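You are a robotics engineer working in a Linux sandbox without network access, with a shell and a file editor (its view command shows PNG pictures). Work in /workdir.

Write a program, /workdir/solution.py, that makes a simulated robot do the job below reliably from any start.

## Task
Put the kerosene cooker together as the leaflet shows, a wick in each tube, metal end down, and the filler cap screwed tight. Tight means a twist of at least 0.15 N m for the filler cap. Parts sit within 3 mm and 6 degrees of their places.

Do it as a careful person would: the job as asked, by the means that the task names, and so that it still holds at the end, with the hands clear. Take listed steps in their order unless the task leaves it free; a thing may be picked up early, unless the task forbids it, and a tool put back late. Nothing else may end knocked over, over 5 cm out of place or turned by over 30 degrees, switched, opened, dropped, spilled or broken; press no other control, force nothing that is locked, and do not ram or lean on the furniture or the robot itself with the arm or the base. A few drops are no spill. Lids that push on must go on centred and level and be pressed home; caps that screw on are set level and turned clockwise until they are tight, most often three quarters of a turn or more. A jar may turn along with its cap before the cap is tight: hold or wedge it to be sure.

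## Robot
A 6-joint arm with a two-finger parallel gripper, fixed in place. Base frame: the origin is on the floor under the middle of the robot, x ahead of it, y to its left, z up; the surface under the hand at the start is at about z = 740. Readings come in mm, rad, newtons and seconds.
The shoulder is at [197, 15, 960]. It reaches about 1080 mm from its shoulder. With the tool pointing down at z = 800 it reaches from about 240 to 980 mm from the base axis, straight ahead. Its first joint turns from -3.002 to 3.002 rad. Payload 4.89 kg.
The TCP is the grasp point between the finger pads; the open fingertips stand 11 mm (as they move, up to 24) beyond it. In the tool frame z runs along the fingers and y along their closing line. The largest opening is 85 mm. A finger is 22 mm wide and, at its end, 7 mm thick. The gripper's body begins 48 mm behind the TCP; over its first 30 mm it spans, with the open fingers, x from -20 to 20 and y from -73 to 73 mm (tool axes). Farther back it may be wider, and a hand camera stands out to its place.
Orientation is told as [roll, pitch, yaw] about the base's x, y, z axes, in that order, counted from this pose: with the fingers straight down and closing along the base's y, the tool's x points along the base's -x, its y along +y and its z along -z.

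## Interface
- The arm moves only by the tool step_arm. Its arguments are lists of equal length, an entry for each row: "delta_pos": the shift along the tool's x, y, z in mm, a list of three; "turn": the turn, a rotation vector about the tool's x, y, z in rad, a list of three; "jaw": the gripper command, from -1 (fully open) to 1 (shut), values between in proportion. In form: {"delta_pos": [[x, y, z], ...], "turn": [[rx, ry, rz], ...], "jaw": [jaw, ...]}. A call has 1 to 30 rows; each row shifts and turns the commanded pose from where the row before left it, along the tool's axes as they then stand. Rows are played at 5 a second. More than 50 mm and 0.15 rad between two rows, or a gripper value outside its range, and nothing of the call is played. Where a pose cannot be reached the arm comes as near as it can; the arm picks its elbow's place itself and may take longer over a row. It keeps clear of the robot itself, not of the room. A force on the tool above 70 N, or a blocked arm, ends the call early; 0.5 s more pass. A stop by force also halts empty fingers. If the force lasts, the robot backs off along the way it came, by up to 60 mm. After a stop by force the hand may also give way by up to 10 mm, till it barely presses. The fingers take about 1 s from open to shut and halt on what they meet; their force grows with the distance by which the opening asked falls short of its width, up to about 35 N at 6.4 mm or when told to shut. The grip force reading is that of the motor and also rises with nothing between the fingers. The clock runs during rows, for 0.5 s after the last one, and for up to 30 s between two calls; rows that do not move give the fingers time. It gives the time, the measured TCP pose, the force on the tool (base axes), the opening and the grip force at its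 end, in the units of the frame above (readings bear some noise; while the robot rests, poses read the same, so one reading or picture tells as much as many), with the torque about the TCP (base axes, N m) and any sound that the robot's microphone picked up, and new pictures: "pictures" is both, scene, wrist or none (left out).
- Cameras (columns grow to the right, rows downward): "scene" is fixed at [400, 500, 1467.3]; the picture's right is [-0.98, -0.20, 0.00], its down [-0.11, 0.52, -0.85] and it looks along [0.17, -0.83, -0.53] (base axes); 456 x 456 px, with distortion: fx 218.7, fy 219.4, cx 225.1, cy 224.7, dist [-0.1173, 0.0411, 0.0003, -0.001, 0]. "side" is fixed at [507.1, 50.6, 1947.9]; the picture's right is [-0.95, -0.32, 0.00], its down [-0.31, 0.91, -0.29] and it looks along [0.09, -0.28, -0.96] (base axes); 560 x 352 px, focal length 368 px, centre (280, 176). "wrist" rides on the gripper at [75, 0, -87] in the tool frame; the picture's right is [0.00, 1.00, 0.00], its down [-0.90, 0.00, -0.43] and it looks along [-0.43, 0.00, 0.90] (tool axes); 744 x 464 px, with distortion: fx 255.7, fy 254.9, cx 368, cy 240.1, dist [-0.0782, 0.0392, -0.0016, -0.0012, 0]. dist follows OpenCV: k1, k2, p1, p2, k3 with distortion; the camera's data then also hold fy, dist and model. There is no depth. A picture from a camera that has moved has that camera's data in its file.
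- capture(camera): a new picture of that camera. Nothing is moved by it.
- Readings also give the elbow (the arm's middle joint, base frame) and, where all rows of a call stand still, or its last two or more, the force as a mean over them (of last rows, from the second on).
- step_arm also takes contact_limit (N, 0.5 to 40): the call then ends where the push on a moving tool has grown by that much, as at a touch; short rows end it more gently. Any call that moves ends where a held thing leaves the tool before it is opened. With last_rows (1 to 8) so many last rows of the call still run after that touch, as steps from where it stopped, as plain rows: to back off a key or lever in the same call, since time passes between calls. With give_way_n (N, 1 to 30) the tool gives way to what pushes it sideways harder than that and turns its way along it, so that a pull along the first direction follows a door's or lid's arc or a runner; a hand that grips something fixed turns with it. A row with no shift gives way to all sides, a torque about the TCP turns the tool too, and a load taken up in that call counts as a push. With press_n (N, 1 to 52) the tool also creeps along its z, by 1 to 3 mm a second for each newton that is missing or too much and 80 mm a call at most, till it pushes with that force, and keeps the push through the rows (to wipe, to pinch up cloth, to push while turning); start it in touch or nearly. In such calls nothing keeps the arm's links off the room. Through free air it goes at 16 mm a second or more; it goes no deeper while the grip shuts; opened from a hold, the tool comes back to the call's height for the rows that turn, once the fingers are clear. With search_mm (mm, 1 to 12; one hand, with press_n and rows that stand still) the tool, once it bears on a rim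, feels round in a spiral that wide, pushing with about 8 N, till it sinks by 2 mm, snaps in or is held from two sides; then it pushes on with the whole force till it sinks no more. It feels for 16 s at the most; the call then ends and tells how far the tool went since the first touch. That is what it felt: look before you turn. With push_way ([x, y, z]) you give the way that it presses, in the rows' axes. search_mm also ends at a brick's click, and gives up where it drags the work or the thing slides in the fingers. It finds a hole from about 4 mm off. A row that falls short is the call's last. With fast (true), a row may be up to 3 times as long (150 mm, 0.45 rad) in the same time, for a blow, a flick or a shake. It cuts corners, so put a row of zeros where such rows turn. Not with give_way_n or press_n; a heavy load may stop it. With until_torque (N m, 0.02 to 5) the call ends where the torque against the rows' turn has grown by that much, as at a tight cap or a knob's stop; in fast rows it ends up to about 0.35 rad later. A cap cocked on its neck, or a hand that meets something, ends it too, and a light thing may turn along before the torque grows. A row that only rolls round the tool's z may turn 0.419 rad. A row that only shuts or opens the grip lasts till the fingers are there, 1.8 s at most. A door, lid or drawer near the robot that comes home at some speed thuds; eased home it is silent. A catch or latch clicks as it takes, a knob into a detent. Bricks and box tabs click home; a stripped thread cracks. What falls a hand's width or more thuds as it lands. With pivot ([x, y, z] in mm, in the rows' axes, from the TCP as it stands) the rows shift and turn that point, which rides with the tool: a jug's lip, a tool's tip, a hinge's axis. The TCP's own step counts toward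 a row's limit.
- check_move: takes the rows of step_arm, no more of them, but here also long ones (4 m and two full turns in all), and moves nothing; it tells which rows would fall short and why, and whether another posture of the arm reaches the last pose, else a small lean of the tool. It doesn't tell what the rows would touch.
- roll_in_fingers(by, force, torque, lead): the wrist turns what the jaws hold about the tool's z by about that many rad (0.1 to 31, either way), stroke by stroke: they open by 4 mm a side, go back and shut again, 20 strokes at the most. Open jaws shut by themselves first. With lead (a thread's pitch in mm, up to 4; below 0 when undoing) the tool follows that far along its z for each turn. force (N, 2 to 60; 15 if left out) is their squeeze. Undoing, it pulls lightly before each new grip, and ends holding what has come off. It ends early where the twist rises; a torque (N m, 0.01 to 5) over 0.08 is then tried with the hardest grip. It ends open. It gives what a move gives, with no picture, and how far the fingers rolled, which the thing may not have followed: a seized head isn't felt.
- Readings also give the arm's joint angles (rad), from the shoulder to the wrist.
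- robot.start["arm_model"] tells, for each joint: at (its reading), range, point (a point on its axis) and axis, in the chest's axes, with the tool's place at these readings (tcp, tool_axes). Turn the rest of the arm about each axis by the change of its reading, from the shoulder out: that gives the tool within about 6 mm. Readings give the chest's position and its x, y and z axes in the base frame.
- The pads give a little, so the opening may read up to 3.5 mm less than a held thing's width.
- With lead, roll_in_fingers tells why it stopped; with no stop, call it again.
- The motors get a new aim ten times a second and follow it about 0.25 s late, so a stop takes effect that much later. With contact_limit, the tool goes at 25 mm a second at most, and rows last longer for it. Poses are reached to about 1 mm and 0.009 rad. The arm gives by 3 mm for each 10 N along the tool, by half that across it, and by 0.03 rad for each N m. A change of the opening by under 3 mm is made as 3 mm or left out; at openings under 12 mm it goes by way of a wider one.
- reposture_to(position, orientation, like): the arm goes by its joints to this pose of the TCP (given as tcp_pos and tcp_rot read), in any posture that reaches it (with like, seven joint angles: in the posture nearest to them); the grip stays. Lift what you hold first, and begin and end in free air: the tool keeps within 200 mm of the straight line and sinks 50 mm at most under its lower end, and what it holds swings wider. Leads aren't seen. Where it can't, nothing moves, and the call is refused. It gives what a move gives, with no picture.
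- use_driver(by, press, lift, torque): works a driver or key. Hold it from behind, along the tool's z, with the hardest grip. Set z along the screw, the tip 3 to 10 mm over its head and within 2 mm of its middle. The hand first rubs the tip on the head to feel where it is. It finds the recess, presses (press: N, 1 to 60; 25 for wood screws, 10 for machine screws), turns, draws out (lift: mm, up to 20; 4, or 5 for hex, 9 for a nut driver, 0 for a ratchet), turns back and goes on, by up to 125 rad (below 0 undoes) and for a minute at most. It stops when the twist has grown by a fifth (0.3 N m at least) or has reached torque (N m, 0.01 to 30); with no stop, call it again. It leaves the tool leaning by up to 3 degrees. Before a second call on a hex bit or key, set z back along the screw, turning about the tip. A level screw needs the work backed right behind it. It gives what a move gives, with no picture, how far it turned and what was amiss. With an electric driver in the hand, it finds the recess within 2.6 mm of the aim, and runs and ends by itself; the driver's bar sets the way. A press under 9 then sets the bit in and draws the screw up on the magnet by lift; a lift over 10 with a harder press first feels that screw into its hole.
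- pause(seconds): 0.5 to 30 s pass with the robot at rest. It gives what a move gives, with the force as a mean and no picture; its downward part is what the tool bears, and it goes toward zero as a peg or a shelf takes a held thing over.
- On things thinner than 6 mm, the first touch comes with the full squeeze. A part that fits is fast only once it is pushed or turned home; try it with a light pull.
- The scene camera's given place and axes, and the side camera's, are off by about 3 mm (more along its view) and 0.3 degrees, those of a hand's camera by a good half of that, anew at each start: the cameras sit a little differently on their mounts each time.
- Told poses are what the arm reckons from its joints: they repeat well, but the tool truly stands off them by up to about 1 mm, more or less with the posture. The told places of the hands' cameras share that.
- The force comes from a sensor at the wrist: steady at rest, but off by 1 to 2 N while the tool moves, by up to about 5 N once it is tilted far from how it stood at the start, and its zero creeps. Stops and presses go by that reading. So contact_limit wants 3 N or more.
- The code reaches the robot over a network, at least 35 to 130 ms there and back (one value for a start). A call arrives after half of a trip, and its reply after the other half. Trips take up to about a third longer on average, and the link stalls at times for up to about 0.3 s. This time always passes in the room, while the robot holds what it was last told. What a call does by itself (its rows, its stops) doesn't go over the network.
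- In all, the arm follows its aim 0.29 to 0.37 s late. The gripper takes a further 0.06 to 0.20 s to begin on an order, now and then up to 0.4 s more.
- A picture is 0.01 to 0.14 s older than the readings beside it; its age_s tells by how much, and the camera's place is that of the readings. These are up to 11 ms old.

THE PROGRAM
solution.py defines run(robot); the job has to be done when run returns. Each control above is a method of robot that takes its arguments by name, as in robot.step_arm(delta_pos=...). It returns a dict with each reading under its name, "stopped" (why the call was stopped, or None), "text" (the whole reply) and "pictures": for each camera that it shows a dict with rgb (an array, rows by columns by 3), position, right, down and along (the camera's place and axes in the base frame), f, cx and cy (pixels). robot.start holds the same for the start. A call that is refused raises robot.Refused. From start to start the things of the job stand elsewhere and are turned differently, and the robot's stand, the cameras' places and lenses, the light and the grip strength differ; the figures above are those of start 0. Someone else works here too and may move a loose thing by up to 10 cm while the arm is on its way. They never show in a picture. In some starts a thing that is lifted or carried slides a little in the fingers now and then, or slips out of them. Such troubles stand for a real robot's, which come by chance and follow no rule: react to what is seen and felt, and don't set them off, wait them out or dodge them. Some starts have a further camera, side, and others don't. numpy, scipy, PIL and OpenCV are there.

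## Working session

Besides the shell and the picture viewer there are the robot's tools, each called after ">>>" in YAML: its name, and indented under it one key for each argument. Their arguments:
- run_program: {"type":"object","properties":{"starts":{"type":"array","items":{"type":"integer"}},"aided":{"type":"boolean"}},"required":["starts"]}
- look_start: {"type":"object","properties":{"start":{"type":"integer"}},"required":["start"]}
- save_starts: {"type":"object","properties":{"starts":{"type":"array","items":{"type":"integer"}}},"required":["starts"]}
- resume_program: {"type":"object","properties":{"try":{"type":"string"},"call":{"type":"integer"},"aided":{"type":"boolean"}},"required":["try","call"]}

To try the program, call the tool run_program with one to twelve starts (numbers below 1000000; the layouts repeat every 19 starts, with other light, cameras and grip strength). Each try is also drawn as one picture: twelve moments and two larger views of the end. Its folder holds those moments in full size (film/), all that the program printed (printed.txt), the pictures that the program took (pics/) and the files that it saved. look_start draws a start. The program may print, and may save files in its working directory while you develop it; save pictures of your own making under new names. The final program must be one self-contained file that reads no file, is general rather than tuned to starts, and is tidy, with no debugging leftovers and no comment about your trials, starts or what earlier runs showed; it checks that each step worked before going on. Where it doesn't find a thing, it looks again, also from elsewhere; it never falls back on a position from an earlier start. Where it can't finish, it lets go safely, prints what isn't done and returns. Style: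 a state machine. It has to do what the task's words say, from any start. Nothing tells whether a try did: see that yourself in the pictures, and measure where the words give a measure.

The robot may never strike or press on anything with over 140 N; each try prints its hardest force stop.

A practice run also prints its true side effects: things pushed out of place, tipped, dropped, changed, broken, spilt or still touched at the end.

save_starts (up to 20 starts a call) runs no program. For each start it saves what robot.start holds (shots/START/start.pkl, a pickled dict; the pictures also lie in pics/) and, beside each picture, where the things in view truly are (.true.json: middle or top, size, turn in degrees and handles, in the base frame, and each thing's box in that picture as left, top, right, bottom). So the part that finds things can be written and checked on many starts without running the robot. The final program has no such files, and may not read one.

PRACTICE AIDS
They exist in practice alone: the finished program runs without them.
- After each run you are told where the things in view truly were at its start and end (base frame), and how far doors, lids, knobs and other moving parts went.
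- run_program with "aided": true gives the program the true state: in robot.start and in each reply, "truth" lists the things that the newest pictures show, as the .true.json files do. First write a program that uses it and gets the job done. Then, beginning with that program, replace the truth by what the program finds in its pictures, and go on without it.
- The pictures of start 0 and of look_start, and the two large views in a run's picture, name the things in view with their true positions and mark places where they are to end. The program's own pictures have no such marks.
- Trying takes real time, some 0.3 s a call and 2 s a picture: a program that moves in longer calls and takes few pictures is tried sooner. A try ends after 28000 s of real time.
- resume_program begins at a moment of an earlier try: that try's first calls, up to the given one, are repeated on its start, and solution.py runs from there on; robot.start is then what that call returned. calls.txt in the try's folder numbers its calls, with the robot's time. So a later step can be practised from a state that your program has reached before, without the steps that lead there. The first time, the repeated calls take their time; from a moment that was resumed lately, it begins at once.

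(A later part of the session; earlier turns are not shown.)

View /tmp/a.png

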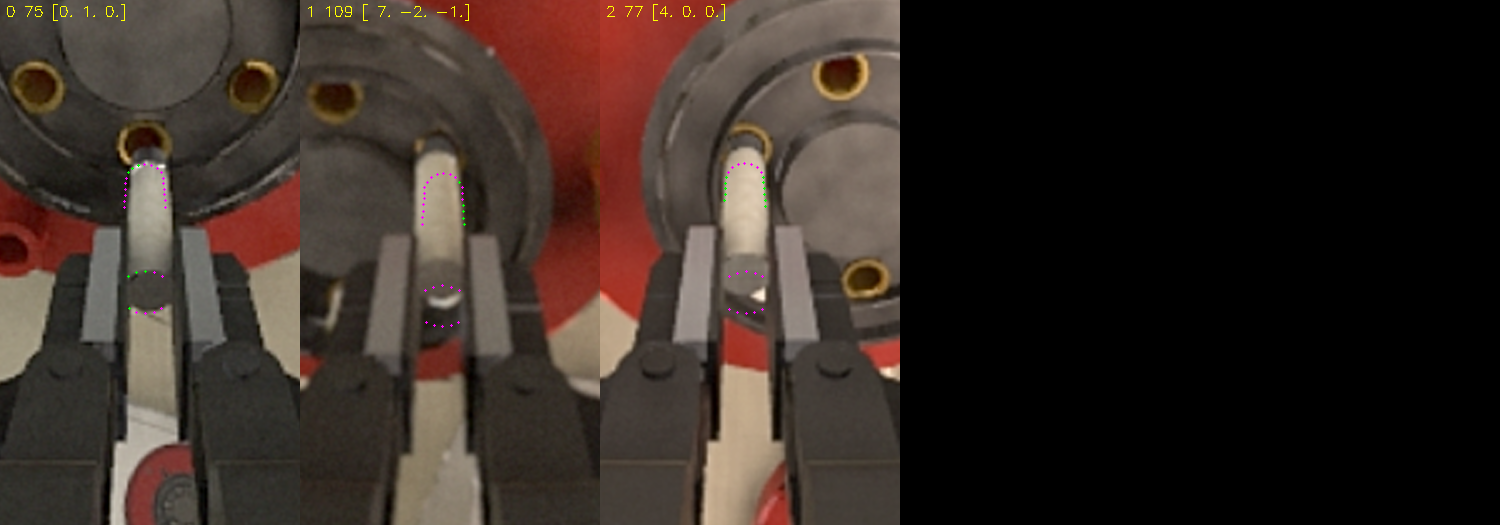

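```bash
cd /workdir; ls; cat build.sh; wc -l src/*.py dev_aid.py
```

```text
build.sh
crop.py
dev_aid.py
dev_exp.py
ex1.py
kin.py
leaf.py
lib0.py
lib1.py
m_rest.py
m_tank.py
meas.py
mont.py
pics
rec.py
runs
shots
slides.py
solution.py
src
start0
survey.py
survey.txt
#!/bin/bash
cd /workdir; cat src/[a-z]_*.py "$@" > solution.py; python3 -c "import solution"
  135 src/a_geometry.py
  149 src/b_arm.py
  197 src/c_vision.py
  159 src/d_parts.py
  120 src/e_bench.py
  170 src/g_job.py
  105 dev_aid.py
 1035 total
```

```bash
cd /workdir; cat src/a_geometry.py src/b_arm.py
```

```text
"""Assembles the kerosene cooker in the leaflet's order, by wrist camera and touch.

Lengths are in mm, angles in rad, forces in N. A part's frame has its origin in
the middle of its underside and z along its axis; the tank's x points at its neck.
"""
from dataclasses import dataclass

import cv2
import numpy as np
from scipy.spatial.transform import Rotation

# ---------------------------------------------------------------- geometry

X, Y, Z = np.eye(3)
TOOL_DOWN = np.diag([-1.0, 1.0, -1.0])


def turn(vector):
    return Rotation.from_rotvec(vector).as_matrix()


def turn_vector(matrix):
    return Rotation.from_matrix(matrix).as_rotvec()


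def unit(v):
    return v / np.linalg.norm(v, axis=-1, keepdims=True)


def heading(angle):
    return np.stack([np.cos(angle), np.sin(angle), np.zeros_like(angle)], axis=-1)


def bearing(v):
    return np.arctan2(v[1], v[0])


def wrap(angle, period=2 * np.pi):
    return (angle + period / 2) % period - period / 2


def apart(a, b):
    """Horizontal distance."""
    return np.linalg.norm((np.asarray(a) - b)[..., :2], axis=-1)


def swing(a, b):
    """The shortest rotation that takes direction a to direction b."""
    axis = np.cross(a, b)
    size = np.linalg.norm(axis)
    return turn(axis / size * np.arctan2(size, a @ b)) if size > 1e-9 else np.eye(3)


class Pose:
    def __init__(self, p=(0, 0, 0), R=None):
        self.p = np.array(p, float)
        self.R = np.eye(3) if R is None else R

    def __mul__(self, other):
        return Pose(self.at(other.p), self.R @ other.R)

    def inv(self):
        return Pose(-self.R.T @ self.p, self.R.T)

    def at(self, points):
        return np.asarray(points, float) @ self.R.T + self.p

    def local(self, points):
        return (np.asarray(points, float) - self.p) @ self.R

    def shifted(self, by):
        return Pose(self.p + by, self.R)

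    @property
    def yaw(self):
        return bearing(self.R[:, 0])

    @property
    def tilt(self):
        return np.arccos(np.clip(self.R[2, 2], -1, 1))


def upright(p, yaw=0.0):
    return Pose(p, turn(Z * yaw))


def pointing(yaw, lean=0.0):
    """Tool axes with the camera behind and the fingers leaning toward the bearing yaw."""
    return turn(Z * yaw) @ turn(-Y * lean) @ TOOL_DOWN


def in_boxes(eye, points, boxes):
    """Whether the sight line from eye to each point passes through one of the boxes."""
    ray = points - eye
    ray = np.where(np.abs(ray) < 1e-9, 1e-9, ray)
    hit = np.zeros(points.shape[:-1], bool)
    for low, high in boxes:
        a, b = (low - eye) / ray, (high - eye) / ray
        near, far = np.minimum(a, b).max(-1), np.maximum(a, b).min(-1)
        hit |= (near < far) & (near < 1) & (far > 0)
    return hit


def drum(radius, bottom, top, bore=0.0, at=(0, 0)):
    """An upright cylinder or tube; parts are modelled as a few of them."""
    return np.array(at[:2], float), radius, bottom, top, bore


def in_drums(eye, points, drums):
    """Whether the sight line from eye to each point passes through one of the drums."""
    ray = points - eye
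    rise = np.where(np.abs(ray[..., 2]) < 1e-9, 1e-9, ray[..., 2])
    run = (ray[..., :2] ** 2).sum(-1) + 1e-9
    hit = np.zeros(points.shape[:-1], bool)
    for at, radius, bottom, top, bore in drums:
        a, b = (bottom + 0.4 - eye[2]) / rise, (top - 0.4 - eye[2]) / rise
        first, last = np.maximum(np.minimum(a, b), 0), np.minimum(np.maximum(a, b), 1)
        nearest = np.clip(ray[..., :2] @ (at - eye[:2]) / run, first, last)
        gaps = [apart(ray[..., :2] * t[..., None], at - eye[:2]) for t in (nearest, first, last)]
        hit |= (first < last) & (gaps[0] < radius - 0.4) & (np.maximum(*gaps[1:]) > bore + 0.4)
    return hit


def from_drums(points, drums):
    """Distance of each point from the nearest of the drums, below zero inside."""
    least = np.full(points.shape[:-1], np.inf)
    for at, radius, bottom, top, bore in drums:
        out = apart(points[..., :2], at)
        side = np.maximum(out - radius, bore - out) if bore else out - radius
        end = np.maximum(points[..., 2] - top, bottom - points[..., 2])
        least = np.minimum(least, np.where((side > 0) & (end > 0), np.hypot(side, end),
                                           np.maximum(side, end)))
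    return least


# ---------------------------------------------------------------- arm and hand

FULL_OPENING = 85.0
CAMERA_IN_TOOL = np.array([75.0, 0.0, -87.0])
POSITION_STEP, ANGLE_STEP = 1.0, 0.009
STILL = (np.zeros(3), np.zeros(3))


def tip_reach(opening):
    """How far the fingertips stand beyond the TCP."""
    return 24.2 - 13.2 * (max(opening - 10, 0) / 75) ** 2.2


def hand_boxes(opening):
    """The fingers, their links and the palm as boxes in the tool frame."""
    half, tip = opening / 2, tip_reach(opening)
    right = [((-11, half, tip - 12), (11, half + 8, tip)),
             ((-11, half, tip - 38), (11, half + 13, tip - 12)),
             ((-15, half, tip - 58), (15, half + 31, tip - 38)),
             ((-20, 0, -85), (20, max(half + 31, 62), tip - 58))]
    left = [((a[0], -b[1], a[2]), (b[0], -a[1], b[2])) for a, b in right]
    palm = [((-38, -45, -200), (38, 45, -66))]
    return [(np.array(a, float), np.array(b, float)) for a, b in right + left + palm]


def hand_points(opening):
    """Points on the hand and its camera, in the tool frame."""
    camera = (np.array([40.0, -32, -125]), np.array([100.0, 32, -70]))
    clouds = []
    for low, high in hand_boxes(opening) + [camera]:
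        axes = [np.linspace(a, b, int((b - a) / 13) + 2) for a, b in zip(low, high)]
        cloud = np.stack(np.meshgrid(*axes), -1).reshape(-1, 3)
        clouds.append(cloud[np.isclose(cloud, low).any(1) | np.isclose(cloud, high).any(1)])
    return np.vstack(clouds)


class Arm:
    """Moves the tool to absolute poses and keeps the newest readings."""

    def __init__(self, robot):
        self.robot = robot
        self._read(robot.start)
        self.aim = self.pose
        self.opening = self.width if self.reply["grasp_force"] < 10 else 0.0
        self._measure_links(robot.start["arm_model"], robot.start["chest position"])

    def _measure_links(self, model, chest):
        joints, across = np.array(model["point"]), np.array(model["axis"][1])
        self.hub = joints[0] + chest
        self.offset = abs((joints[6] - joints[0]) @ across)
        self.length = sum(np.linalg.norm(np.cross(joints[b] - joints[a], across))
                          for a, b in ((1, 3), (3, 4)))
        self.wrist_link = np.linalg.norm(joints[6] - joints[5]) / np.sqrt(2)
        self.tool_link = np.linalg.norm(np.cross(model["tcp"] - joints[5], model["axis"][5]))
        self.roll_range = model["range"][6][1]

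    def _read(self, reply):
        self.reply = reply
        self.pose = Pose(reply["tcp_pos"],
                         Rotation.from_euler("xyz", reply["tcp_rot"]).as_matrix() @ TOOL_DOWN)
        self.width = reply["grip_width"]
        self.force = np.array(reply["ft_force"], float)
        self.torque = np.array(reply["torque"], float)
        self.stopped = reply["stopped"]

    def posture(self, pose):
        """Distance from shoulder to wrist, and angle of the last joint, for a tool pose."""
        along = pose.R[:, 2]
        wrist = pose.p - self.tool_link * along - self.hub
        first = bearing(wrist) - np.arcsin(min(1, self.offset / np.hypot(*wrist[:2])))
        across = heading(first + np.pi / 2)
        link = unit(np.cross(across, along))
        span = wrist + self.wrist_link * link - self.offset * across
        roll = np.arctan2(along @ np.cross(link, pose.R[:, 0]), link @ pose.R[:, 0])
        return np.linalg.norm(span), roll, [self.hub + span + k * across for k in (-25, 30, 85, 134)]

    def reaches(self, pose, spare=8.0, roll_spare=0.15):
        span, roll, _ = self.posture(pose)
        return 190 < span < self.length - spare and abs(roll) < self.roll_range - roll_spare

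    def outward(self, p):
        """The yaw at which the last joint is in the middle of its range, for a place."""
        return bearing(p - self.hub) - np.arcsin(min(1, self.offset / apart(p, self.hub)))

    def play(self, rows, **options):
        """Plays rows of (shift, turn) in tool axes; False if they were stopped."""
        jaw = float(np.clip(1 - 2 * self.opening / FULL_OPENING, -1, 1))
        for first in range(0, len(rows), 30):
            batch = rows[first:first + 30]
            self._read(self.robot.step_arm(delta_pos=[list(map(float, row[0])) for row in batch],
                                           turn=[list(map(float, row[1])) for row in batch],
                                           jaw=[jaw] * len(batch), **options))
            for shift, spin in batch:
                self.aim = self.aim * Pose(shift, turn(spin))
            if self.stopped or "press_n" in options or "give_way_n" in options:
                self.aim = self.pose
            if self.stopped:
                return False
        return True

    def line(self, start, goal, step=40.0, angle=0.13):
        """Poses along the straight line, rolling the way that the last joint can go."""
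        roll = self.posture(start)[1] - self.posture(goal)[1]
        tip = swing(start.R[:, 2], goal.R[:, 2])
        spin = turn_vector((tip @ start.R).T @ goal.R)[2]
        spin -= 2 * np.pi * np.round((spin + roll) / (2 * np.pi))
        tip = turn_vector(tip)
        count = int(max(1, np.ceil(np.linalg.norm(goal.p - start.p) / step),
                        np.ceil(np.hypot(spin, np.linalg.norm(tip)) / angle)))
        return [Pose(start.p + t * (goal.p - start.p), turn(t * tip) @ start.R @ turn(Z * t * spin))
                for t in np.linspace(0, 1, count + 1)[1:]]

    def move(self, *goals, step=40.0, angle=0.13, rest=1, **options):
        poses = [self.aim]
        for goal in goals:
            poses += self.line(poses[-1], goal, step, angle)
        steps = [a.inv() * b for a, b in zip(poses, poses[1:])]
        return self.play([(s.p, turn_vector(s.R)) for s in steps] + [STILL] * rest, **options)

    def settle(self, goal, point=(0, 0, 0)):
        """Brings a point of the tool to the motors' nearest step to where goal has it."""
        point = np.array(point, float)
        for _ in range(3):
            spin = turn_vector(goal.R @ self.pose.R.T)
            spin = np.round(spin / ANGLE_STEP / 1.3) * ANGLE_STEP
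            shift = goal.at(point) - self.pose.p - turn(spin) @ self.pose.R @ point
            shift = np.round(shift / POSITION_STEP / 1.15) * POSITION_STEP
            if not (shift[:2].any() or spin.any() or abs(shift[2]) > 1):
                break
            if np.linalg.norm(shift) > 20 or np.linalg.norm(spin) > 0.1:
                return False
            aim = self.aim
            if not self.play([(aim.R.T @ shift, aim.R.T @ spin), STILL]):
                return False
            self.aim = goal
        return True

    def feel(self, shift, limit=4.0, step=4.0):
        """Moves by a shift in base axes until something pushes back; True if it did."""
        return not self.move(self.aim.shifted(shift), step=step, rest=0, contact_limit=limit)

    def grip(self, opening):
        self.opening = opening
        self.play([STILL] * 2)

    def picture(self):
        return self.robot.capture(camera="wrist")["pictures"]["wrist"]
```

```bash
cd /workdir; cat src/c_vision.py src/d_parts.py
```

```text
# ---------------------------------------------------------------- fitting outlines to pictures

# How the colour changes across an edge, going outward; ANY takes a change of any kind.
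ANY = np.zeros(3)
LIGHTER = np.full(3, 1 / 3)
REDDER = np.array([0.8, -0.8, 0.0])
YELLOWER = np.array([0.5, 0.5, -1.0])


class View:
    """A picture, its camera, and the hand as it stood in it."""

    def __init__(self, picture, mount, tool=None, opening=FULL_OPENING):
        self.rgb = np.asarray(picture["rgb"], np.float32)
        axes = np.array([picture["right"], picture["down"], picture["along"]], float).T
        self.told = Pose(picture["position"], turn(turn_vector(axes)))
        self.camera = self.told * mount
        self.focal = np.array([picture["f"], picture.get("fy", picture["f"])])
        self.centre = np.array([picture["cx"], picture["cy"]])
        self.lens = np.array(picture.get("dist", np.zeros(5)), float)
        self.tool, self.opening = tool, opening
        self._smoothed = {}

    def pixel(self, q):
        """Where points given in the camera's frame appear."""
        depth = np.maximum(q[..., 2], 1.0)
        x, y = np.clip(q[..., 0] / depth, -3, 3), np.clip(q[..., 1] / depth, -3, 3)
        k1, k2, p1, p2, k3 = self.lens
        r2 = x * x + y * y
        gain = 1 + r2 * (k1 + r2 * (k2 + r2 * k3))
        return np.stack([x * gain + 2 * p1 * x * y + p2 * (r2 + 2 * x * x),
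                         y * gain + 2 * p2 * x * y + p1 * (r2 + 2 * y * y)], -1) * self.focal + self.centre

    def project(self, points):
        return self.pixel(self.camera.local(points))

    def sees(self, points, blockers=()):
        """Whether points are in the picture and hidden neither by the hand nor by blockers."""
        uv = self.project(points)
        size = np.array(self.rgb.shape[1::-1])
        clear = np.all((uv > 4) & (uv < size - 5), axis=-1)
        if self.tool is not None:
            boxes = [(low - 1, high + 1) for low, high in hand_boxes(self.opening)]
            clear &= ~in_boxes(self.tool.local(self.camera.p), self.tool.local(points), boxes)
        for pose, drums in blockers:
            clear &= ~in_drums(pose.local(self.camera.p), pose.local(points), drums)
        return clear

    def colours(self, uv, blur=0.6):
        if blur not in self._smoothed:
            self._smoothed[blur] = cv2.GaussianBlur(self.rgb, (0, 0), blur)
        flat = uv.reshape(-1, 2).astype(np.float32)
        grid = np.pad(flat, ((0, -len(flat) % 512), (0, 0))).reshape(-1, 512, 2)
        values = cv2.remap(self._smoothed[blur], grid, None, cv2.INTER_LINEAR,
                           borderMode=cv2.BORDER_REPLICATE)
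        return values.reshape(-1, 3)[:len(flat)].reshape(uv.shape[:-1] + (3,))


class Sketch:
    """Collects the edges of a part that show from one eye point, in the part's frame."""

    def __init__(self, eye):
        self.eye = eye
        self.pieces = []

    def add(self, points, along, outward, tint, side=0):
        """side 1 keeps the edges of faces turned to the eye, -1 those of faces turned away."""
        rows = np.stack(np.broadcast_arrays(points, along, outward, tint), axis=1)
        facing = ((self.eye - rows[:, 0]) * rows[:, 2]).sum(1)
        self.pieces.append(rows[side * facing >= 0])

    def rim(self, radius, z, tint, side=0, at=(0, 0, 0)):
        angles = np.linspace(0, 2 * np.pi, int(np.clip(radius * 2.5, 18, 120)), endpoint=False)
        out = heading(angles)
        self.add(np.add(at, z * Z) + radius * out, heading(angles + np.pi / 2), out, tint, side)

    def flanks(self, radius, bottom, top, tint, at=(0, 0, 0)):
        distance = apart(self.eye, at)
        if distance > radius + 12:
            heights = np.linspace(bottom, top, int(max(3, (top - bottom) / 3)))[:, None] * Z
            for sign in (-1, 1):
                out = heading(bearing(self.eye - at) + sign * np.arccos(radius / distance))
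                self.add(heights + at + radius * out, Z, out, tint)

    def line(self, start, end, outward, tint, side=0):
        count = int(max(3, np.linalg.norm(end - start) / 2.5))
        self.add(np.linspace(start, end, count), unit(end - start), outward, tint, side)


class Edges:
    """The visible edge points of a part at a pose, as one view shows them."""

    def __init__(self, view, outline, pose, blockers=()):
        sketch = Sketch(pose.local(view.camera.p))
        outline(sketch)
        rows = np.concatenate(sketch.pieces)
        self.drawn = len(rows)
        rows = rows[view.sees(pose.at(rows[:, 0]), blockers)]
        self.view, self.local, self.tint = view, rows[:, 0], rows[:, 3]
        self.points = pose.at(self.local)
        self.uv = view.project(self.points)
        along, outward = (view.project(pose.at(self.local + 0.1 * rows[:, k])) - self.uv for k in (1, 2))
        self.along = unit(along + 1e-12)
        self.normal = self.along[:, ::-1] * [1, -1]
        self.normal *= np.where((outward * self.normal).sum(1) < 0, -1, 1)[:, None]

    def contrast(self, change):
        """Colour changes (..., point, rgb) weighed by what each edge should show."""
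        return np.where(self.tint.any(axis=1), (change * self.tint).sum(-1),
                        np.linalg.norm(change, axis=-1) / 1.7)

    def search(self, reach):
        """Offset (pixels, along the normal) and weight of the best edge near each point."""
        steps = np.arange(-reach - 1, reach + 1.01, 0.5)
        uv = self.uv + steps[:, None, None] * self.normal
        profile = sum(self.view.colours(uv + k * self.along) for k in (-0.8, 0, 0.8)) / 3
        slope, places = self.contrast(profile[2:] - profile[:-2]), steps[1:-1]
        peak = (slope[1:-1] >= slope[:-2]) & (slope[1:-1] >= slope[2:])
        nearness = np.exp(-0.5 * (places[1:-1, None] / reach) ** 2)
        best = np.argmax(peak * slope[1:-1] * nearness, axis=0)
        index = np.arange(len(best))
        a, b, c = (slope[best + k, index] for k in range(3))
        offset = places[best + 1] + 0.25 * np.clip((a - c) / np.minimum(a - 2 * b + c, -1e-6), -2, 2)
        return offset, peak[best, index] * np.clip((b - 2) / 8, 0, 1)

    def slopes(self):
        """Change of each point's offset with its place in the camera's frame."""
        q = self.view.camera.local(self.points)
        return q, np.stack([((self.view.pixel(q + 0.01 * e) - self.uv) * self.normal).sum(1) / 0.01
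                            for e in (X, Y, Z)], axis=1)


def scan(views, outline, pose, changes, blockers=(), blur=1.0):
    """Edge evidence, from 0 to 1, for a part at pose shifted by each of changes."""
    total, count = np.zeros(len(changes)), 0
    for view in views:
        edges = Edges(view, outline, pose, blockers)
        if len(edges.uv):
            uv = view.project(edges.points + changes[:, None])
            across = edges.normal * max(1.0, blur)
            contrast = edges.contrast(view.colours(uv + across, blur) - view.colours(uv - across, blur))
            total += (contrast / (np.abs(contrast) + 12)).sum(1)
            count += len(edges.uv)
    return total / max(count, 8)


def shifts(radius, step, a=X, b=Y):
    line = np.arange(-(radius // step), radius // step + 1) * step
    i, j = (g.ravel() for g in np.meshgrid(line, line))
    keep = np.hypot(i, j) <= radius + 1e-6
    return i[keep, None] * a + j[keep, None] * b


class Fit:
    """Fits a part's pose, and if asked the camera's mount, to the edges in some views.

    slack is how far the pose may be off, as shifts along and turns about the axes of
    the frame about (the part's own if left out).
    """

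    def __init__(self, views, outline, pose, slack, blockers=(), reaches=(4, 3, 2, 1.5),
                 about=None, mount=None, mount_slack=(0,) * 6):
        about = about or pose
        self.pose, self.mount, self.quality, self.count = pose, mount, 0.0, 0
        prior = 1 / np.maximum(np.concatenate([slack, mount_slack]), 1e-6) ** 2
        change = np.zeros(12)
        for reach in reaches:
            rows, offsets, weights = [], [], []
            for view in views:
                edges = Edges(view, outline, self.pose, blockers)
                if len(edges.uv):
                    q, by_camera = edges.slopes()
                    by_part = by_camera @ view.camera.R.T @ about.R
                    rows.append(np.hstack([by_part, np.cross(about.local(edges.points), by_part),
                                           -by_camera, -np.cross(q, by_camera)]))
                    offset, weight = edges.search(reach)
                    offsets.append(offset)
                    weights.append(weight)
            if not rows:
                return
            rows, offsets, weights = np.vstack(rows), np.concatenate(offsets), np.concatenate(weights)
            step = np.zeros(12)
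            for _ in range(6):
                trust = weights / (1 + ((offsets - rows @ step) / (0.35 * reach)) ** 2)
                normal = (rows.T * trust) @ rows + np.diag(prior)
                step = np.linalg.solve(normal, (rows.T * trust) @ offsets - prior * change)
            change += step
            self.pose = about * Pose(change[:3], turn(change[3:6])) * about.inv() * pose
            if mount is not None:
                self.mount = mount * Pose(change[6:9], turn(change[9:]))
                for view in views:
                    view.camera = view.told * self.mount
        self.count = len(weights)
        self.quality = float((weights * (np.abs(offsets - rows @ step) < 0.9)).sum() / max(self.count, 8))
        self.spread = np.sqrt(np.diag(np.linalg.inv(normal)))[:6]


# ---------------------------------------------------------------- the parts

TUBES = [36 * heading(np.radians(30 + 60 * k)) + 96 * Z for k in range(6)]
SOCKETS = [100 * heading(np.radians(60 + 120 * k)) + 75 * Z for k in range(3)]
NECK = np.array([98.0, 0.0, 100.0])
RING_HOLES = [100 * heading(np.radians(60 + 120 * k)) for k in range(3)]


def tank_outline(sketch):
    sketch.rim(121.5, 48.5, -REDDER, side=-1)
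    sketch.rim(66, 95, REDDER)
    sketch.rim(10.2, 0, LIGHTER, at=NECK)
    sketch.rim(13.5, 0, ANY, side=-1, at=NECK)
    for socket in SOCKETS:
        sketch.rim(6.9, 0, X, at=socket)
    for tube in TUBES:
        sketch.rim(8, 0.5, -YELLOWER, at=tube)
        sketch.rim(5.55, -0.3, Y, at=tube)


def strainer_outline(sketch):
    sketch.rim(13, 29, -YELLOWER, side=-1)
    sketch.rim(13, 27, -YELLOWER, side=1)
    sketch.rim(7.5, 29, ANY)


def cap_outline(sketch):
    sketch.rim(17.2, 16, -YELLOWER, side=-1)
    sketch.rim(17.2, 0, -YELLOWER, side=1)


def wick_outline(sketch):
    sketch.rim(5, 62, -Z, side=-1)
    sketch.rim(5, 62, ANY, side=1)
    sketch.rim(5, 12, -LIGHTER, side=1)
    sketch.flanks(5, 14, 60, ANY)


def sleeve_outline(radius, height):
    def outline(sketch):
        sketch.rim(radius, height, ANY)
        sketch.rim(radius, 0, ANY, side=1)
        sketch.flanks(radius, 4, height - 4, ANY)
    return outline


def leg_outline(sketch):
    sketch.rim(6.5, 142, ANY, side=-1)
    sketch.rim(11.7, 19, LIGHTER)
    sketch.flanks(6.5, 32, 138, ANY)


def ring_outline(sketch):
    sketch.rim(68, 3, REDDER, side=1)
    sketch.rim(68, 1, REDDER, side=-1)
    sketch.rim(117.2, 18, -REDDER, side=-1)
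    sketch.rim(117.2, 0, -REDDER, side=1)
    for hole in RING_HOLES:
        sketch.rim(5, 3, REDDER, at=hole)


def grate_outline(sketch):
    for radius, tint, top_side in ((67, LIGHTER, -1), (60, -LIGHTER, 1)):
        sketch.rim(radius, 10.6, tint, side=top_side)
        sketch.rim(radius, 0, tint, side=-top_side)
    for k in range(4):
        along, across = heading(k * np.pi / 2), heading((k + 1) * np.pi / 2)
        for z, side in ((28, -1), (11.5, 1)):
            for sign in (-1, 1):
                face = z * Z + sign * 3.5 * across
                sketch.line(face + 28 * along, face + 54 * along, sign * across, LIGHTER, side)
                sketch.line(face + 72 * along, face + 85 * along, sign * across, LIGHTER, side)
            for sign, radius in ((-1, 25.5), (1, 87.7)):
                end = z * Z + radius * along
                sketch.line(end - 2 * across, end + 2 * across, sign * along, LIGHTER, side)


@dataclass(eq=False)
class Kind:
    """What is known of a kind of part: its looks and bulk, how to hold it, where it goes."""
    name: str
    outline: object
    drums: list
    turns: int = 36             # the turns about its axis in which it looks the same
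    sway: float = 0.0           # how far it may lean where it stands
    holds: tuple = ()           # (place of the fingertips, yaw of the tool) in its frame
    leans: tuple = (0.0,)       # leans of the tool with which it may be held
    width: float = 0.0          # between the fingers
    opening: float = 0.0        # to take it
    release: float = 0.0        # to let it go
    seats: tuple = ()           # its places in the tank's frame
    entry: float = 0.0          # from this height over its seat on, it may touch something
    guided: float = 0.0         # from this height down, it can only slide home

    @property
    def height(self):
        return max(d[3] for d in self.drums)

    @property
    def radius(self):
        return max(np.linalg.norm(d[0]) + d[1] for d in self.drums)

    def grips(self):
        """Pairs of lean and tool pose in the part's frame."""
        for tips, yaw in self.holds:
            for lean in self.leans:
                axes = pointing(yaw, lean)
                yield lean, Pose(tips - axes[:, 2] * tip_reach(self.width), axes)

    def points(self):
        """Points on its surface."""
        return np.vstack([np.append(at, z) + radius * heading(np.linspace(0, 6.28, int(radius / 3) + 4))
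                          for at, radius, bottom, top, _ in self.drums
                          for z in np.linspace(bottom, top, int((top - bottom) / 25) + 2)])


def either_wall(radius, z):
    return tuple(((0, side * radius, z), 0.0) for side in (-1, 1))


TANK = Kind("tank", tank_outline,
            [drum(121.5, 0, 48), drum(100, 48, 58), drum(66, 89, 95), drum(26, 95, 103),
             drum(46, 95, 103, 43), drum(61, 95, 103, 58), drum(13.5, 50, 99.5, at=NECK)]
            + [drum(10, 50, 74.5, at=socket) for socket in SOCKETS], turns=1)
STRAINER = Kind("strainer", strainer_outline, [drum(9, 0, 27), drum(13, 27, 29)],
                holds=(((0, 0, 23), 0.0),), width=24.4, opening=42, release=36,
                seats=(Pose(NECK - 26 * Z),), entry=26, guided=16)
CAP = Kind("filler cap", cap_outline, [drum(17.2, 0, 16)],
           holds=(((0, 0, 5), 0.0),), width=34.8, opening=52, release=44,
           seats=(Pose(NECK - 5 * Z),), entry=8, guided=2.5)
WICK = Kind("wick", wick_outline, [drum(5, 0, 62)], sway=0.02,
            holds=(((0, 0, 51), 0.0),), leans=(0.0, 0.2, 0.4, -0.2), width=10, opening=24, release=18,
            seats=tuple(Pose(tube - 41 * Z) for tube in TUBES), entry=41, guided=30)
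INNER = Kind("inner sleeve", sleeve_outline(28, 84), [drum(28, 0, 84)],
             holds=(((0, 0, 58), 0.0),), leans=(0.0, 0.3), width=56, opening=76, release=68,
             seats=(Pose(95 * Z),), entry=22, guided=3)
OUTER = Kind("outer sleeve", sleeve_outline(49, 80), [drum(49, 0, 80, 47)],
             holds=either_wall(48, 62), width=3, opening=24, release=11,
             seats=(Pose(95 * Z),), entry=84, guided=3)
SHIELD = Kind("heat shield", sleeve_outline(64, 90), [drum(64, 0, 90, 62)],
              holds=either_wall(63, 76), width=3, opening=24, release=9,
              seats=(Pose(95 * Z),), entry=84, guided=3)
LEG = Kind("leg", leg_outline, [drum(6.5, 0, 142), drum(11.7, 18, 19.5), drum(4, 142, 156)], sway=0.02,
           holds=(((0, 0, 108), 0.0),), leans=(0.0, 0.25, 0.5), width=13, opening=30, release=24,
           seats=tuple(Pose(socket - 18 * Z) for socket in SOCKETS), entry=18, guided=8)
RING = Kind("top ring", ring_outline, [drum(117.2, 0, 3, 68), drum(117.2, 3, 18, 113)], turns=3,
            holds=tuple((115 * heading(a) + 4.5 * Z, a + side * np.pi / 2)
                        for a in np.radians([-40, -20, 0, 20, 40]) for side in (-1, 1)),
            width=4, opening=26, release=16, seats=(Pose(200 * Z),), entry=13, guided=5)
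GRATE = Kind("grate", grate_outline,
             [drum(67, 0, 10.6, 60)] + [drum(3.5, 11, 28, at=r * heading(k * np.pi / 2))
                                        for k in range(4) for r in range(29, 86, 7)], turns=4,
             holds=(((40, 0, 12.5), 0.0), ((40, 0, 12.5), np.pi)), leans=(0.0, 0.3),
             width=7, opening=26, release=20, seats=(upright(197 * Z, np.pi / 4),), entry=6, guided=3)
WICK_HOLDER = Kind("wick holder", None, [drum(26, -6, 20)])
LEG_HOLDER = Kind("leg holder", None, [drum(31, -10, 18)])
LEAFLET_ORDER = [STRAINER, CAP] + [WICK] * 6 + [INNER, OUTER, SHIELD] + [LEG] * 3 + [RING, GRATE]
```

```bash
cd /workdir; cat src/e_bench.py src/g_job.py
```

```text
# ---------------------------------------------------------------- the bench and moves over it

WRIST_RADIUS = 55.0


class Thing:
    def __init__(self, kind, pose):
        self.kind, self.pose = kind, pose
        self.seat = None


def spun(pose, kind):
    """The poses in which a part looks the same as in this one."""
    return [pose * upright(np.zeros(3), 2 * np.pi * k / kind.turns) for k in range(kind.turns)]


class Bench:
    """Where everything stands, and the choice of grips and ways that keep clear of it."""

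    def __init__(self, arm):
        self.arm, self.things, self.tank = arm, [], None

    def loose(self, kind):
        return [t for t in self.things if t.kind is kind and t.seat is None]

    def move_tank(self, pose):
        self.tank.pose = pose
        for thing in self.things:
            if thing.seat is not None:
                thing.pose = pose * thing.seat

    def blockers(self, without=None):
        return [(t.pose, t.kind.drums) for t in self.things if t is not without and t.kind.outline]

    def gaps(self, tools, cloud, without):
        """For each tool pose, the distance of the hand and wrist from each thing near it."""
        points = np.array([tool.at(cloud) for tool in tools])
        wrists = np.array([self.arm.posture(tool)[2] for tool in tools])
        gaps = [points[..., 2].min(1) - self.tank.pose.p[2] + 12]
        for thing in self.things:
            if thing is not without:
                near = apart(points, thing.pose.p) < thing.kind.radius + 45 + 160 * thing.pose.tilt
                hand = np.full(near.shape, 45.0)
                hand[near] = from_drums(thing.pose.local(points[near]), thing.kind.drums)
                wrist = from_drums(thing.pose.local(wrists), thing.kind.drums) - WRIST_RADIUS
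                gaps.append(np.minimum(hand.min(1), wrist.min(1)))
        return np.array(gaps).T

    def costs(self, tools, rise, cloud, without):
        """How awkward each tool pose is, with the way straight down to it from rise above."""
        costs = np.full(len(tools), np.inf)
        able = [k for k, tool in enumerate(tools)
                if self.arm.reaches(tool) and self.arm.reaches(tool.shifted(rise * Z))]
        if able:
            low, high = (self.gaps([tools[k].shifted(z * Z) for k in able], cloud, without)
                         for z in (0, rise))
            squeeze = np.maximum(20 - np.minimum(low, high), 0)
            rolls = np.array([self.arm.posture(tools[k])[1] for k in able])
            costs[able] = (squeeze ** 2).sum(1) + 6 * rolls ** 2
        return costs

    def seat_costs(self, part, seats, held):
        """How awkward it is to set a held part into each of these seats (tank frame)."""
        kind = part.kind
        tools = [self.tank.pose * seat * held.inv() for seat in seats]
        costs = self.costs(tools, kind.entry + HOVER, hand_points(kind.release), part)
        if kind is LEG:
            mouth = self.tank.pose.at(seats[0].p + (kind.entry + 1) * Z) + 12 * heading(np.arange(6.0))
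            for k, tool in enumerate(tools):
                eye = tool.at(CAMERA_IN_TOOL) + (kind.entry + HOVER) * Z
                costs[k] += 100 * any(in_drums(pose.local(eye), pose.local(mouth), drums).any()
                                      for pose, drums in self.blockers(part))
        return costs

    def choose_grip(self, part, seat):
        """The best grip that suits both places, as (cost, the part's pose for it, grip)."""
        kind, best = part.kind, (np.inf, None, None)
        poses, seats = spun(part.pose, kind), spun(seat, kind)
        for lean, grip in kind.grips():
            if 100 * abs(lean) < best[0]:
                take = self.costs([pose * grip for pose in poses], hover_over(kind, grip),
                                  hand_points(kind.opening), part)
                cost = 100 * abs(lean) + take.min() + self.seat_costs(part, seats, grip.inv()).min()
                if cost < best[0]:
                    best = cost, poses[take.argmin()], grip
        return best

    def within_reach(self, tool, z):
        """Ways from a tool pose up to the height z: straight up, then inward where it must."""
        low, top = tool, Pose([*tool.p[:2], max(z, tool.p[2])], tool.R)
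        while low.p[2] < top.p[2] - 5 and self.arm.reaches(low.shifted(5 * Z), roll_spare=0):
            low = low.shifted(5 * Z)
        while self.arm.posture(top)[0] > self.arm.length - 10:
            top = top.shifted(-5 * heading(bearing(top.p - self.arm.hub)))
        return [low, top]

    def route(self, goal, cloud, without=None):
        """Waypoints to goal over everything on the way, and the least gap along them."""
        start, best = self.arm.aim, (None, -np.inf)
        lowest = min((pose.at(cloud) - pose.p)[:, 2].min() for pose in (start, goal))
        floor = self.tank.pose.p[2] + 120 - lowest
        for z in floor + np.arange(0, 200, 20):
            way = self.within_reach(start, z) + self.within_reach(goal, z)[::-1]
            poses = way[:1] + [p for a, b in zip(way, way[1:]) for p in self.arm.line(a, b, 20, 0.2)]
            gap = self.gaps(poses, cloud, without).min()
            if gap > best[1] + 2:
                best = way + [goal], gap
            if gap > 25:
                break
        return best


HOVER = 14.0


def hover_over(kind, grip):
    """How far the hand stands over its grip while it looks at the part."""
    return kind.height + 20 - grip.at(tip_reach(kind.width) * Z)[2]


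# ---------------------------------------------------------------- the job

IN_HAND_SLACK = (2.0, 0.5, 2.0, 0.02, 0.04, 0.02)


class Job:
    """The state machine: each state is a method that returns the next one."""

    def __init__(self, robot):
        self.arm = Arm(robot)
        self.bench = Bench(self.arm)
        self.mount = Pose()
        self.to_do = list(LEAFLET_ORDER)
        self.part = self.grip = self.held = self.seat = None

    def run(self):
        state = self.survey
        while state:
            state = state()

    def look(self):
        return View(self.arm.picture(), self.mount, self.arm.pose, self.arm.width)

    def travel(self, goal):
        cloud = hand_points(max(self.arm.width, self.arm.opening))
        if self.held:
            cloud = np.vstack([cloud, self.held.at(self.part.kind.points())])
        way, gap = self.bench.route(goal, cloud, self.part if self.held else None)
        self.log("route", gap=gap, z=way[1].p[2])
        return self.arm.move(*way, rest=2)

    def calibrate(self):
        arm, tank, views = self.arm, self.bench.tank, []
        for height, rolls in ((270, (1.57, -1.57)), (170, (-1.7, 0, 1.7))):
            for roll in rolls:
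                goal = Pose(tank.pose.p + height * Z, pointing(arm.outward(tank.pose.p) + roll))
                self.travel(goal)
                views.append(self.look())
        changes = shifts(6, 1)
        pose = tank.pose.shifted(changes[scan(views, tank_outline, tank.pose, changes).argmax()])
        fit = Fit(views, tank_outline, pose, (5, 5, 1, 0.002, 0.002, 0.05), [(pose, TANK.drums)],
                  (6, 4, 3, 2, 1.5, 1.5), mount=self.mount, mount_slack=(2, 2, 2, 0.004, 0.004, 0.004))
        self.mount = fit.mount
        self.bench.move_tank(upright(fit.pose.p, fit.pose.yaw))
        self.log("calibrate", fit=fit, thing=tank)
        return self.choose

    def choose(self):
        if not self.to_do:
            return None
        kind, bench, hub = self.to_do[0], self.bench, self.arm.hub
        taken = [t.seat.p for t in bench.things if t.kind is kind and t.seat is not None]
        free = [s for s in kind.seats if all(apart(s.p, p) > 10 for p in taken)]
        self.seat = max(free, key=lambda s: apart(bench.tank.pose.at(s.p), hub))
        self.part = min(bench.loose(kind), key=lambda t: apart(t.pose.p, hub))
        cost, self.part.pose, self.grip = bench.choose_grip(self.part, self.seat)
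        self.log("choose " + kind.name, cost=cost, lean=np.arccos(-self.grip.R[2, 2]),
                 roll=self.arm.posture(self.part.pose * self.grip)[1])
        return self.approach

    def approach(self):
        kind = self.part.kind
        self.arm.opening = kind.opening
        self.travel((self.part.pose * self.grip).shifted(hover_over(kind, self.grip) * Z))
        return self.locate

    def locate(self):
        part, kind, view = self.part, self.part.kind, self.look()
        changes, blockers = shifts(7, 0.7), self.bench.blockers(part)
        pose = part.pose.shifted(changes[scan([view], kind.outline, part.pose, changes, blockers).argmax()])
        slack = (3, 3, 0.4, kind.sway, kind.sway, 0.05 * (kind.turns < 36))
        fit = Fit([view], kind.outline, pose, slack, blockers + [(pose, kind.drums)], (3, 2, 1.5))
        self.log("locate", fit=fit, thing=part)
        if self.moved(part):
            return self.choose
        part.pose = fit.pose
        return self.grasp

    def grasp(self):
        arm, kind = self.arm, self.part.kind
        goal = self.part.pose * self.grip
        over = Pose([*goal.p[:2], arm.aim.p[2]], goal.R)
        arm.move(over)
        arm.settle(over, tip_reach(kind.width) * Z)
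        touched = arm.feel(goal.p - over.p, 5)
        self.log("down", err=arm.pose.p - goal.p, touched=touched)
        arm.grip(0)
        self.held = arm.pose.inv() * self.part.pose
        self.held.p[1] = self.grip.inv().p[1]
        self.log("shut")
        return self.carry

    def carry(self):
        bench, kind = self.bench, self.part.kind
        seats = spun(self.seat, kind)
        costs = bench.seat_costs(self.part, seats, self.held)
        if kind is CAP:
            costs = [abs(self.arm.posture(bench.tank.pose * s * self.held.inv())[1] + 2.7) for s in seats]
        self.seat = seats[np.argmin(costs)]
        done = self.travel(self.over_seat(kind.entry + HOVER))
        if self.arm.width < kind.width - 2.5 or not done:
            return self.dropped
        self.log("carried", cost=min(costs), roll=self.arm.posture(self.arm.pose)[1])
        return self.aim

    def over_seat(self, height):
        return (self.bench.tank.pose * self.seat).shifted(height * Z) * self.held.inv()

    def aim(self):
        arm, bench, part, kind, view = self.arm, self.bench, self.part, self.part.kind, self.look()
        part.pose = arm.pose * self.held
        fit = Fit([view], kind.outline, part.pose, IN_HAND_SLACK, [(part.pose, kind.drums)],
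                  about=arm.pose * Pose((tip_reach(kind.width) - 6) * Z))
        self.log("in hand", fit=fit, thing=part, frame=arm.pose)
        part.pose = fit.pose
        self.held = arm.pose.inv() * part.pose
        fit = Fit([view], tank_outline, bench.tank.pose, (1.5, 1.5, 0.5, 0, 0, 0.005), bench.blockers())
        self.log("tank", fit=fit, thing=bench.tank)
        if self.moved(bench.tank):
            return self.carry
        bench.move_tank(fit.pose)
        goal = self.over_seat(kind.entry + 5)
        arm.move(goal)
        arm.settle(goal, self.held.p)
        return self.insert

    def height_over_seat(self):
        return (self.bench.tank.pose * self.seat).local((self.arm.pose * self.held).p)

    def insert(self):
        arm, kind = self.arm, self.part.kind
        for limit in (4, 8):
            touched = arm.feel(-(self.height_over_seat()[2] + 4) * Z, limit)
            self.log("lowered", off=self.height_over_seat(), touched=touched)
            if self.arm.width < kind.width - 2.5:
                return self.dropped
            if self.height_over_seat()[2] < min(kind.guided, 4):
                break
        if self.height_over_seat()[2] > kind.guided:
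            self.look()
            arm.play([STILL] * 3, press_n=8, search_mm=3, push_way=list(arm.pose.R.T @ -Z))
            self.log("searched", off=self.height_over_seat(), text=str(arm.stopped))
        return self.screw if kind is CAP else self.release

    def screw(self):
        arm = self.arm
        arm._read(arm.robot.roll_in_fingers(by=20, force=20, torque=0.35, lead=2.3))
        arm.aim = arm.pose
        self.log("rolled", off=self.height_over_seat(), text=str({k: v for k, v in arm.reply.items() if k in ("fingers rolled", "strokes", "stopped")}))
        return self.release

    def release(self):
        arm, part, kind = self.arm, self.part, self.part.kind
        arm.grip(kind.release)
        self.log("opened")
        part.seat = self.seat if kind is not CAP else self.seat.shifted(-4.5 * Z)
        part.pose = self.bench.tank.pose * part.seat
        self.held = None
        arm.move(self.bench.within_reach(arm.aim, arm.aim.p[2] + hover_over(kind, self.grip))[0], rest=2)
        return self.check

    def check(self):
        part, kind = self.part, self.part.kind
        fit = Fit([self.look()], kind.outline, part.pose, (2, 2, 2, 0.03, 0.03, 0.05 * (kind.turns < 36)),
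                  self.bench.blockers())
        self.log("check", fit=fit, thing=part)
        self.to_do.pop(0)
        return self.choose
```

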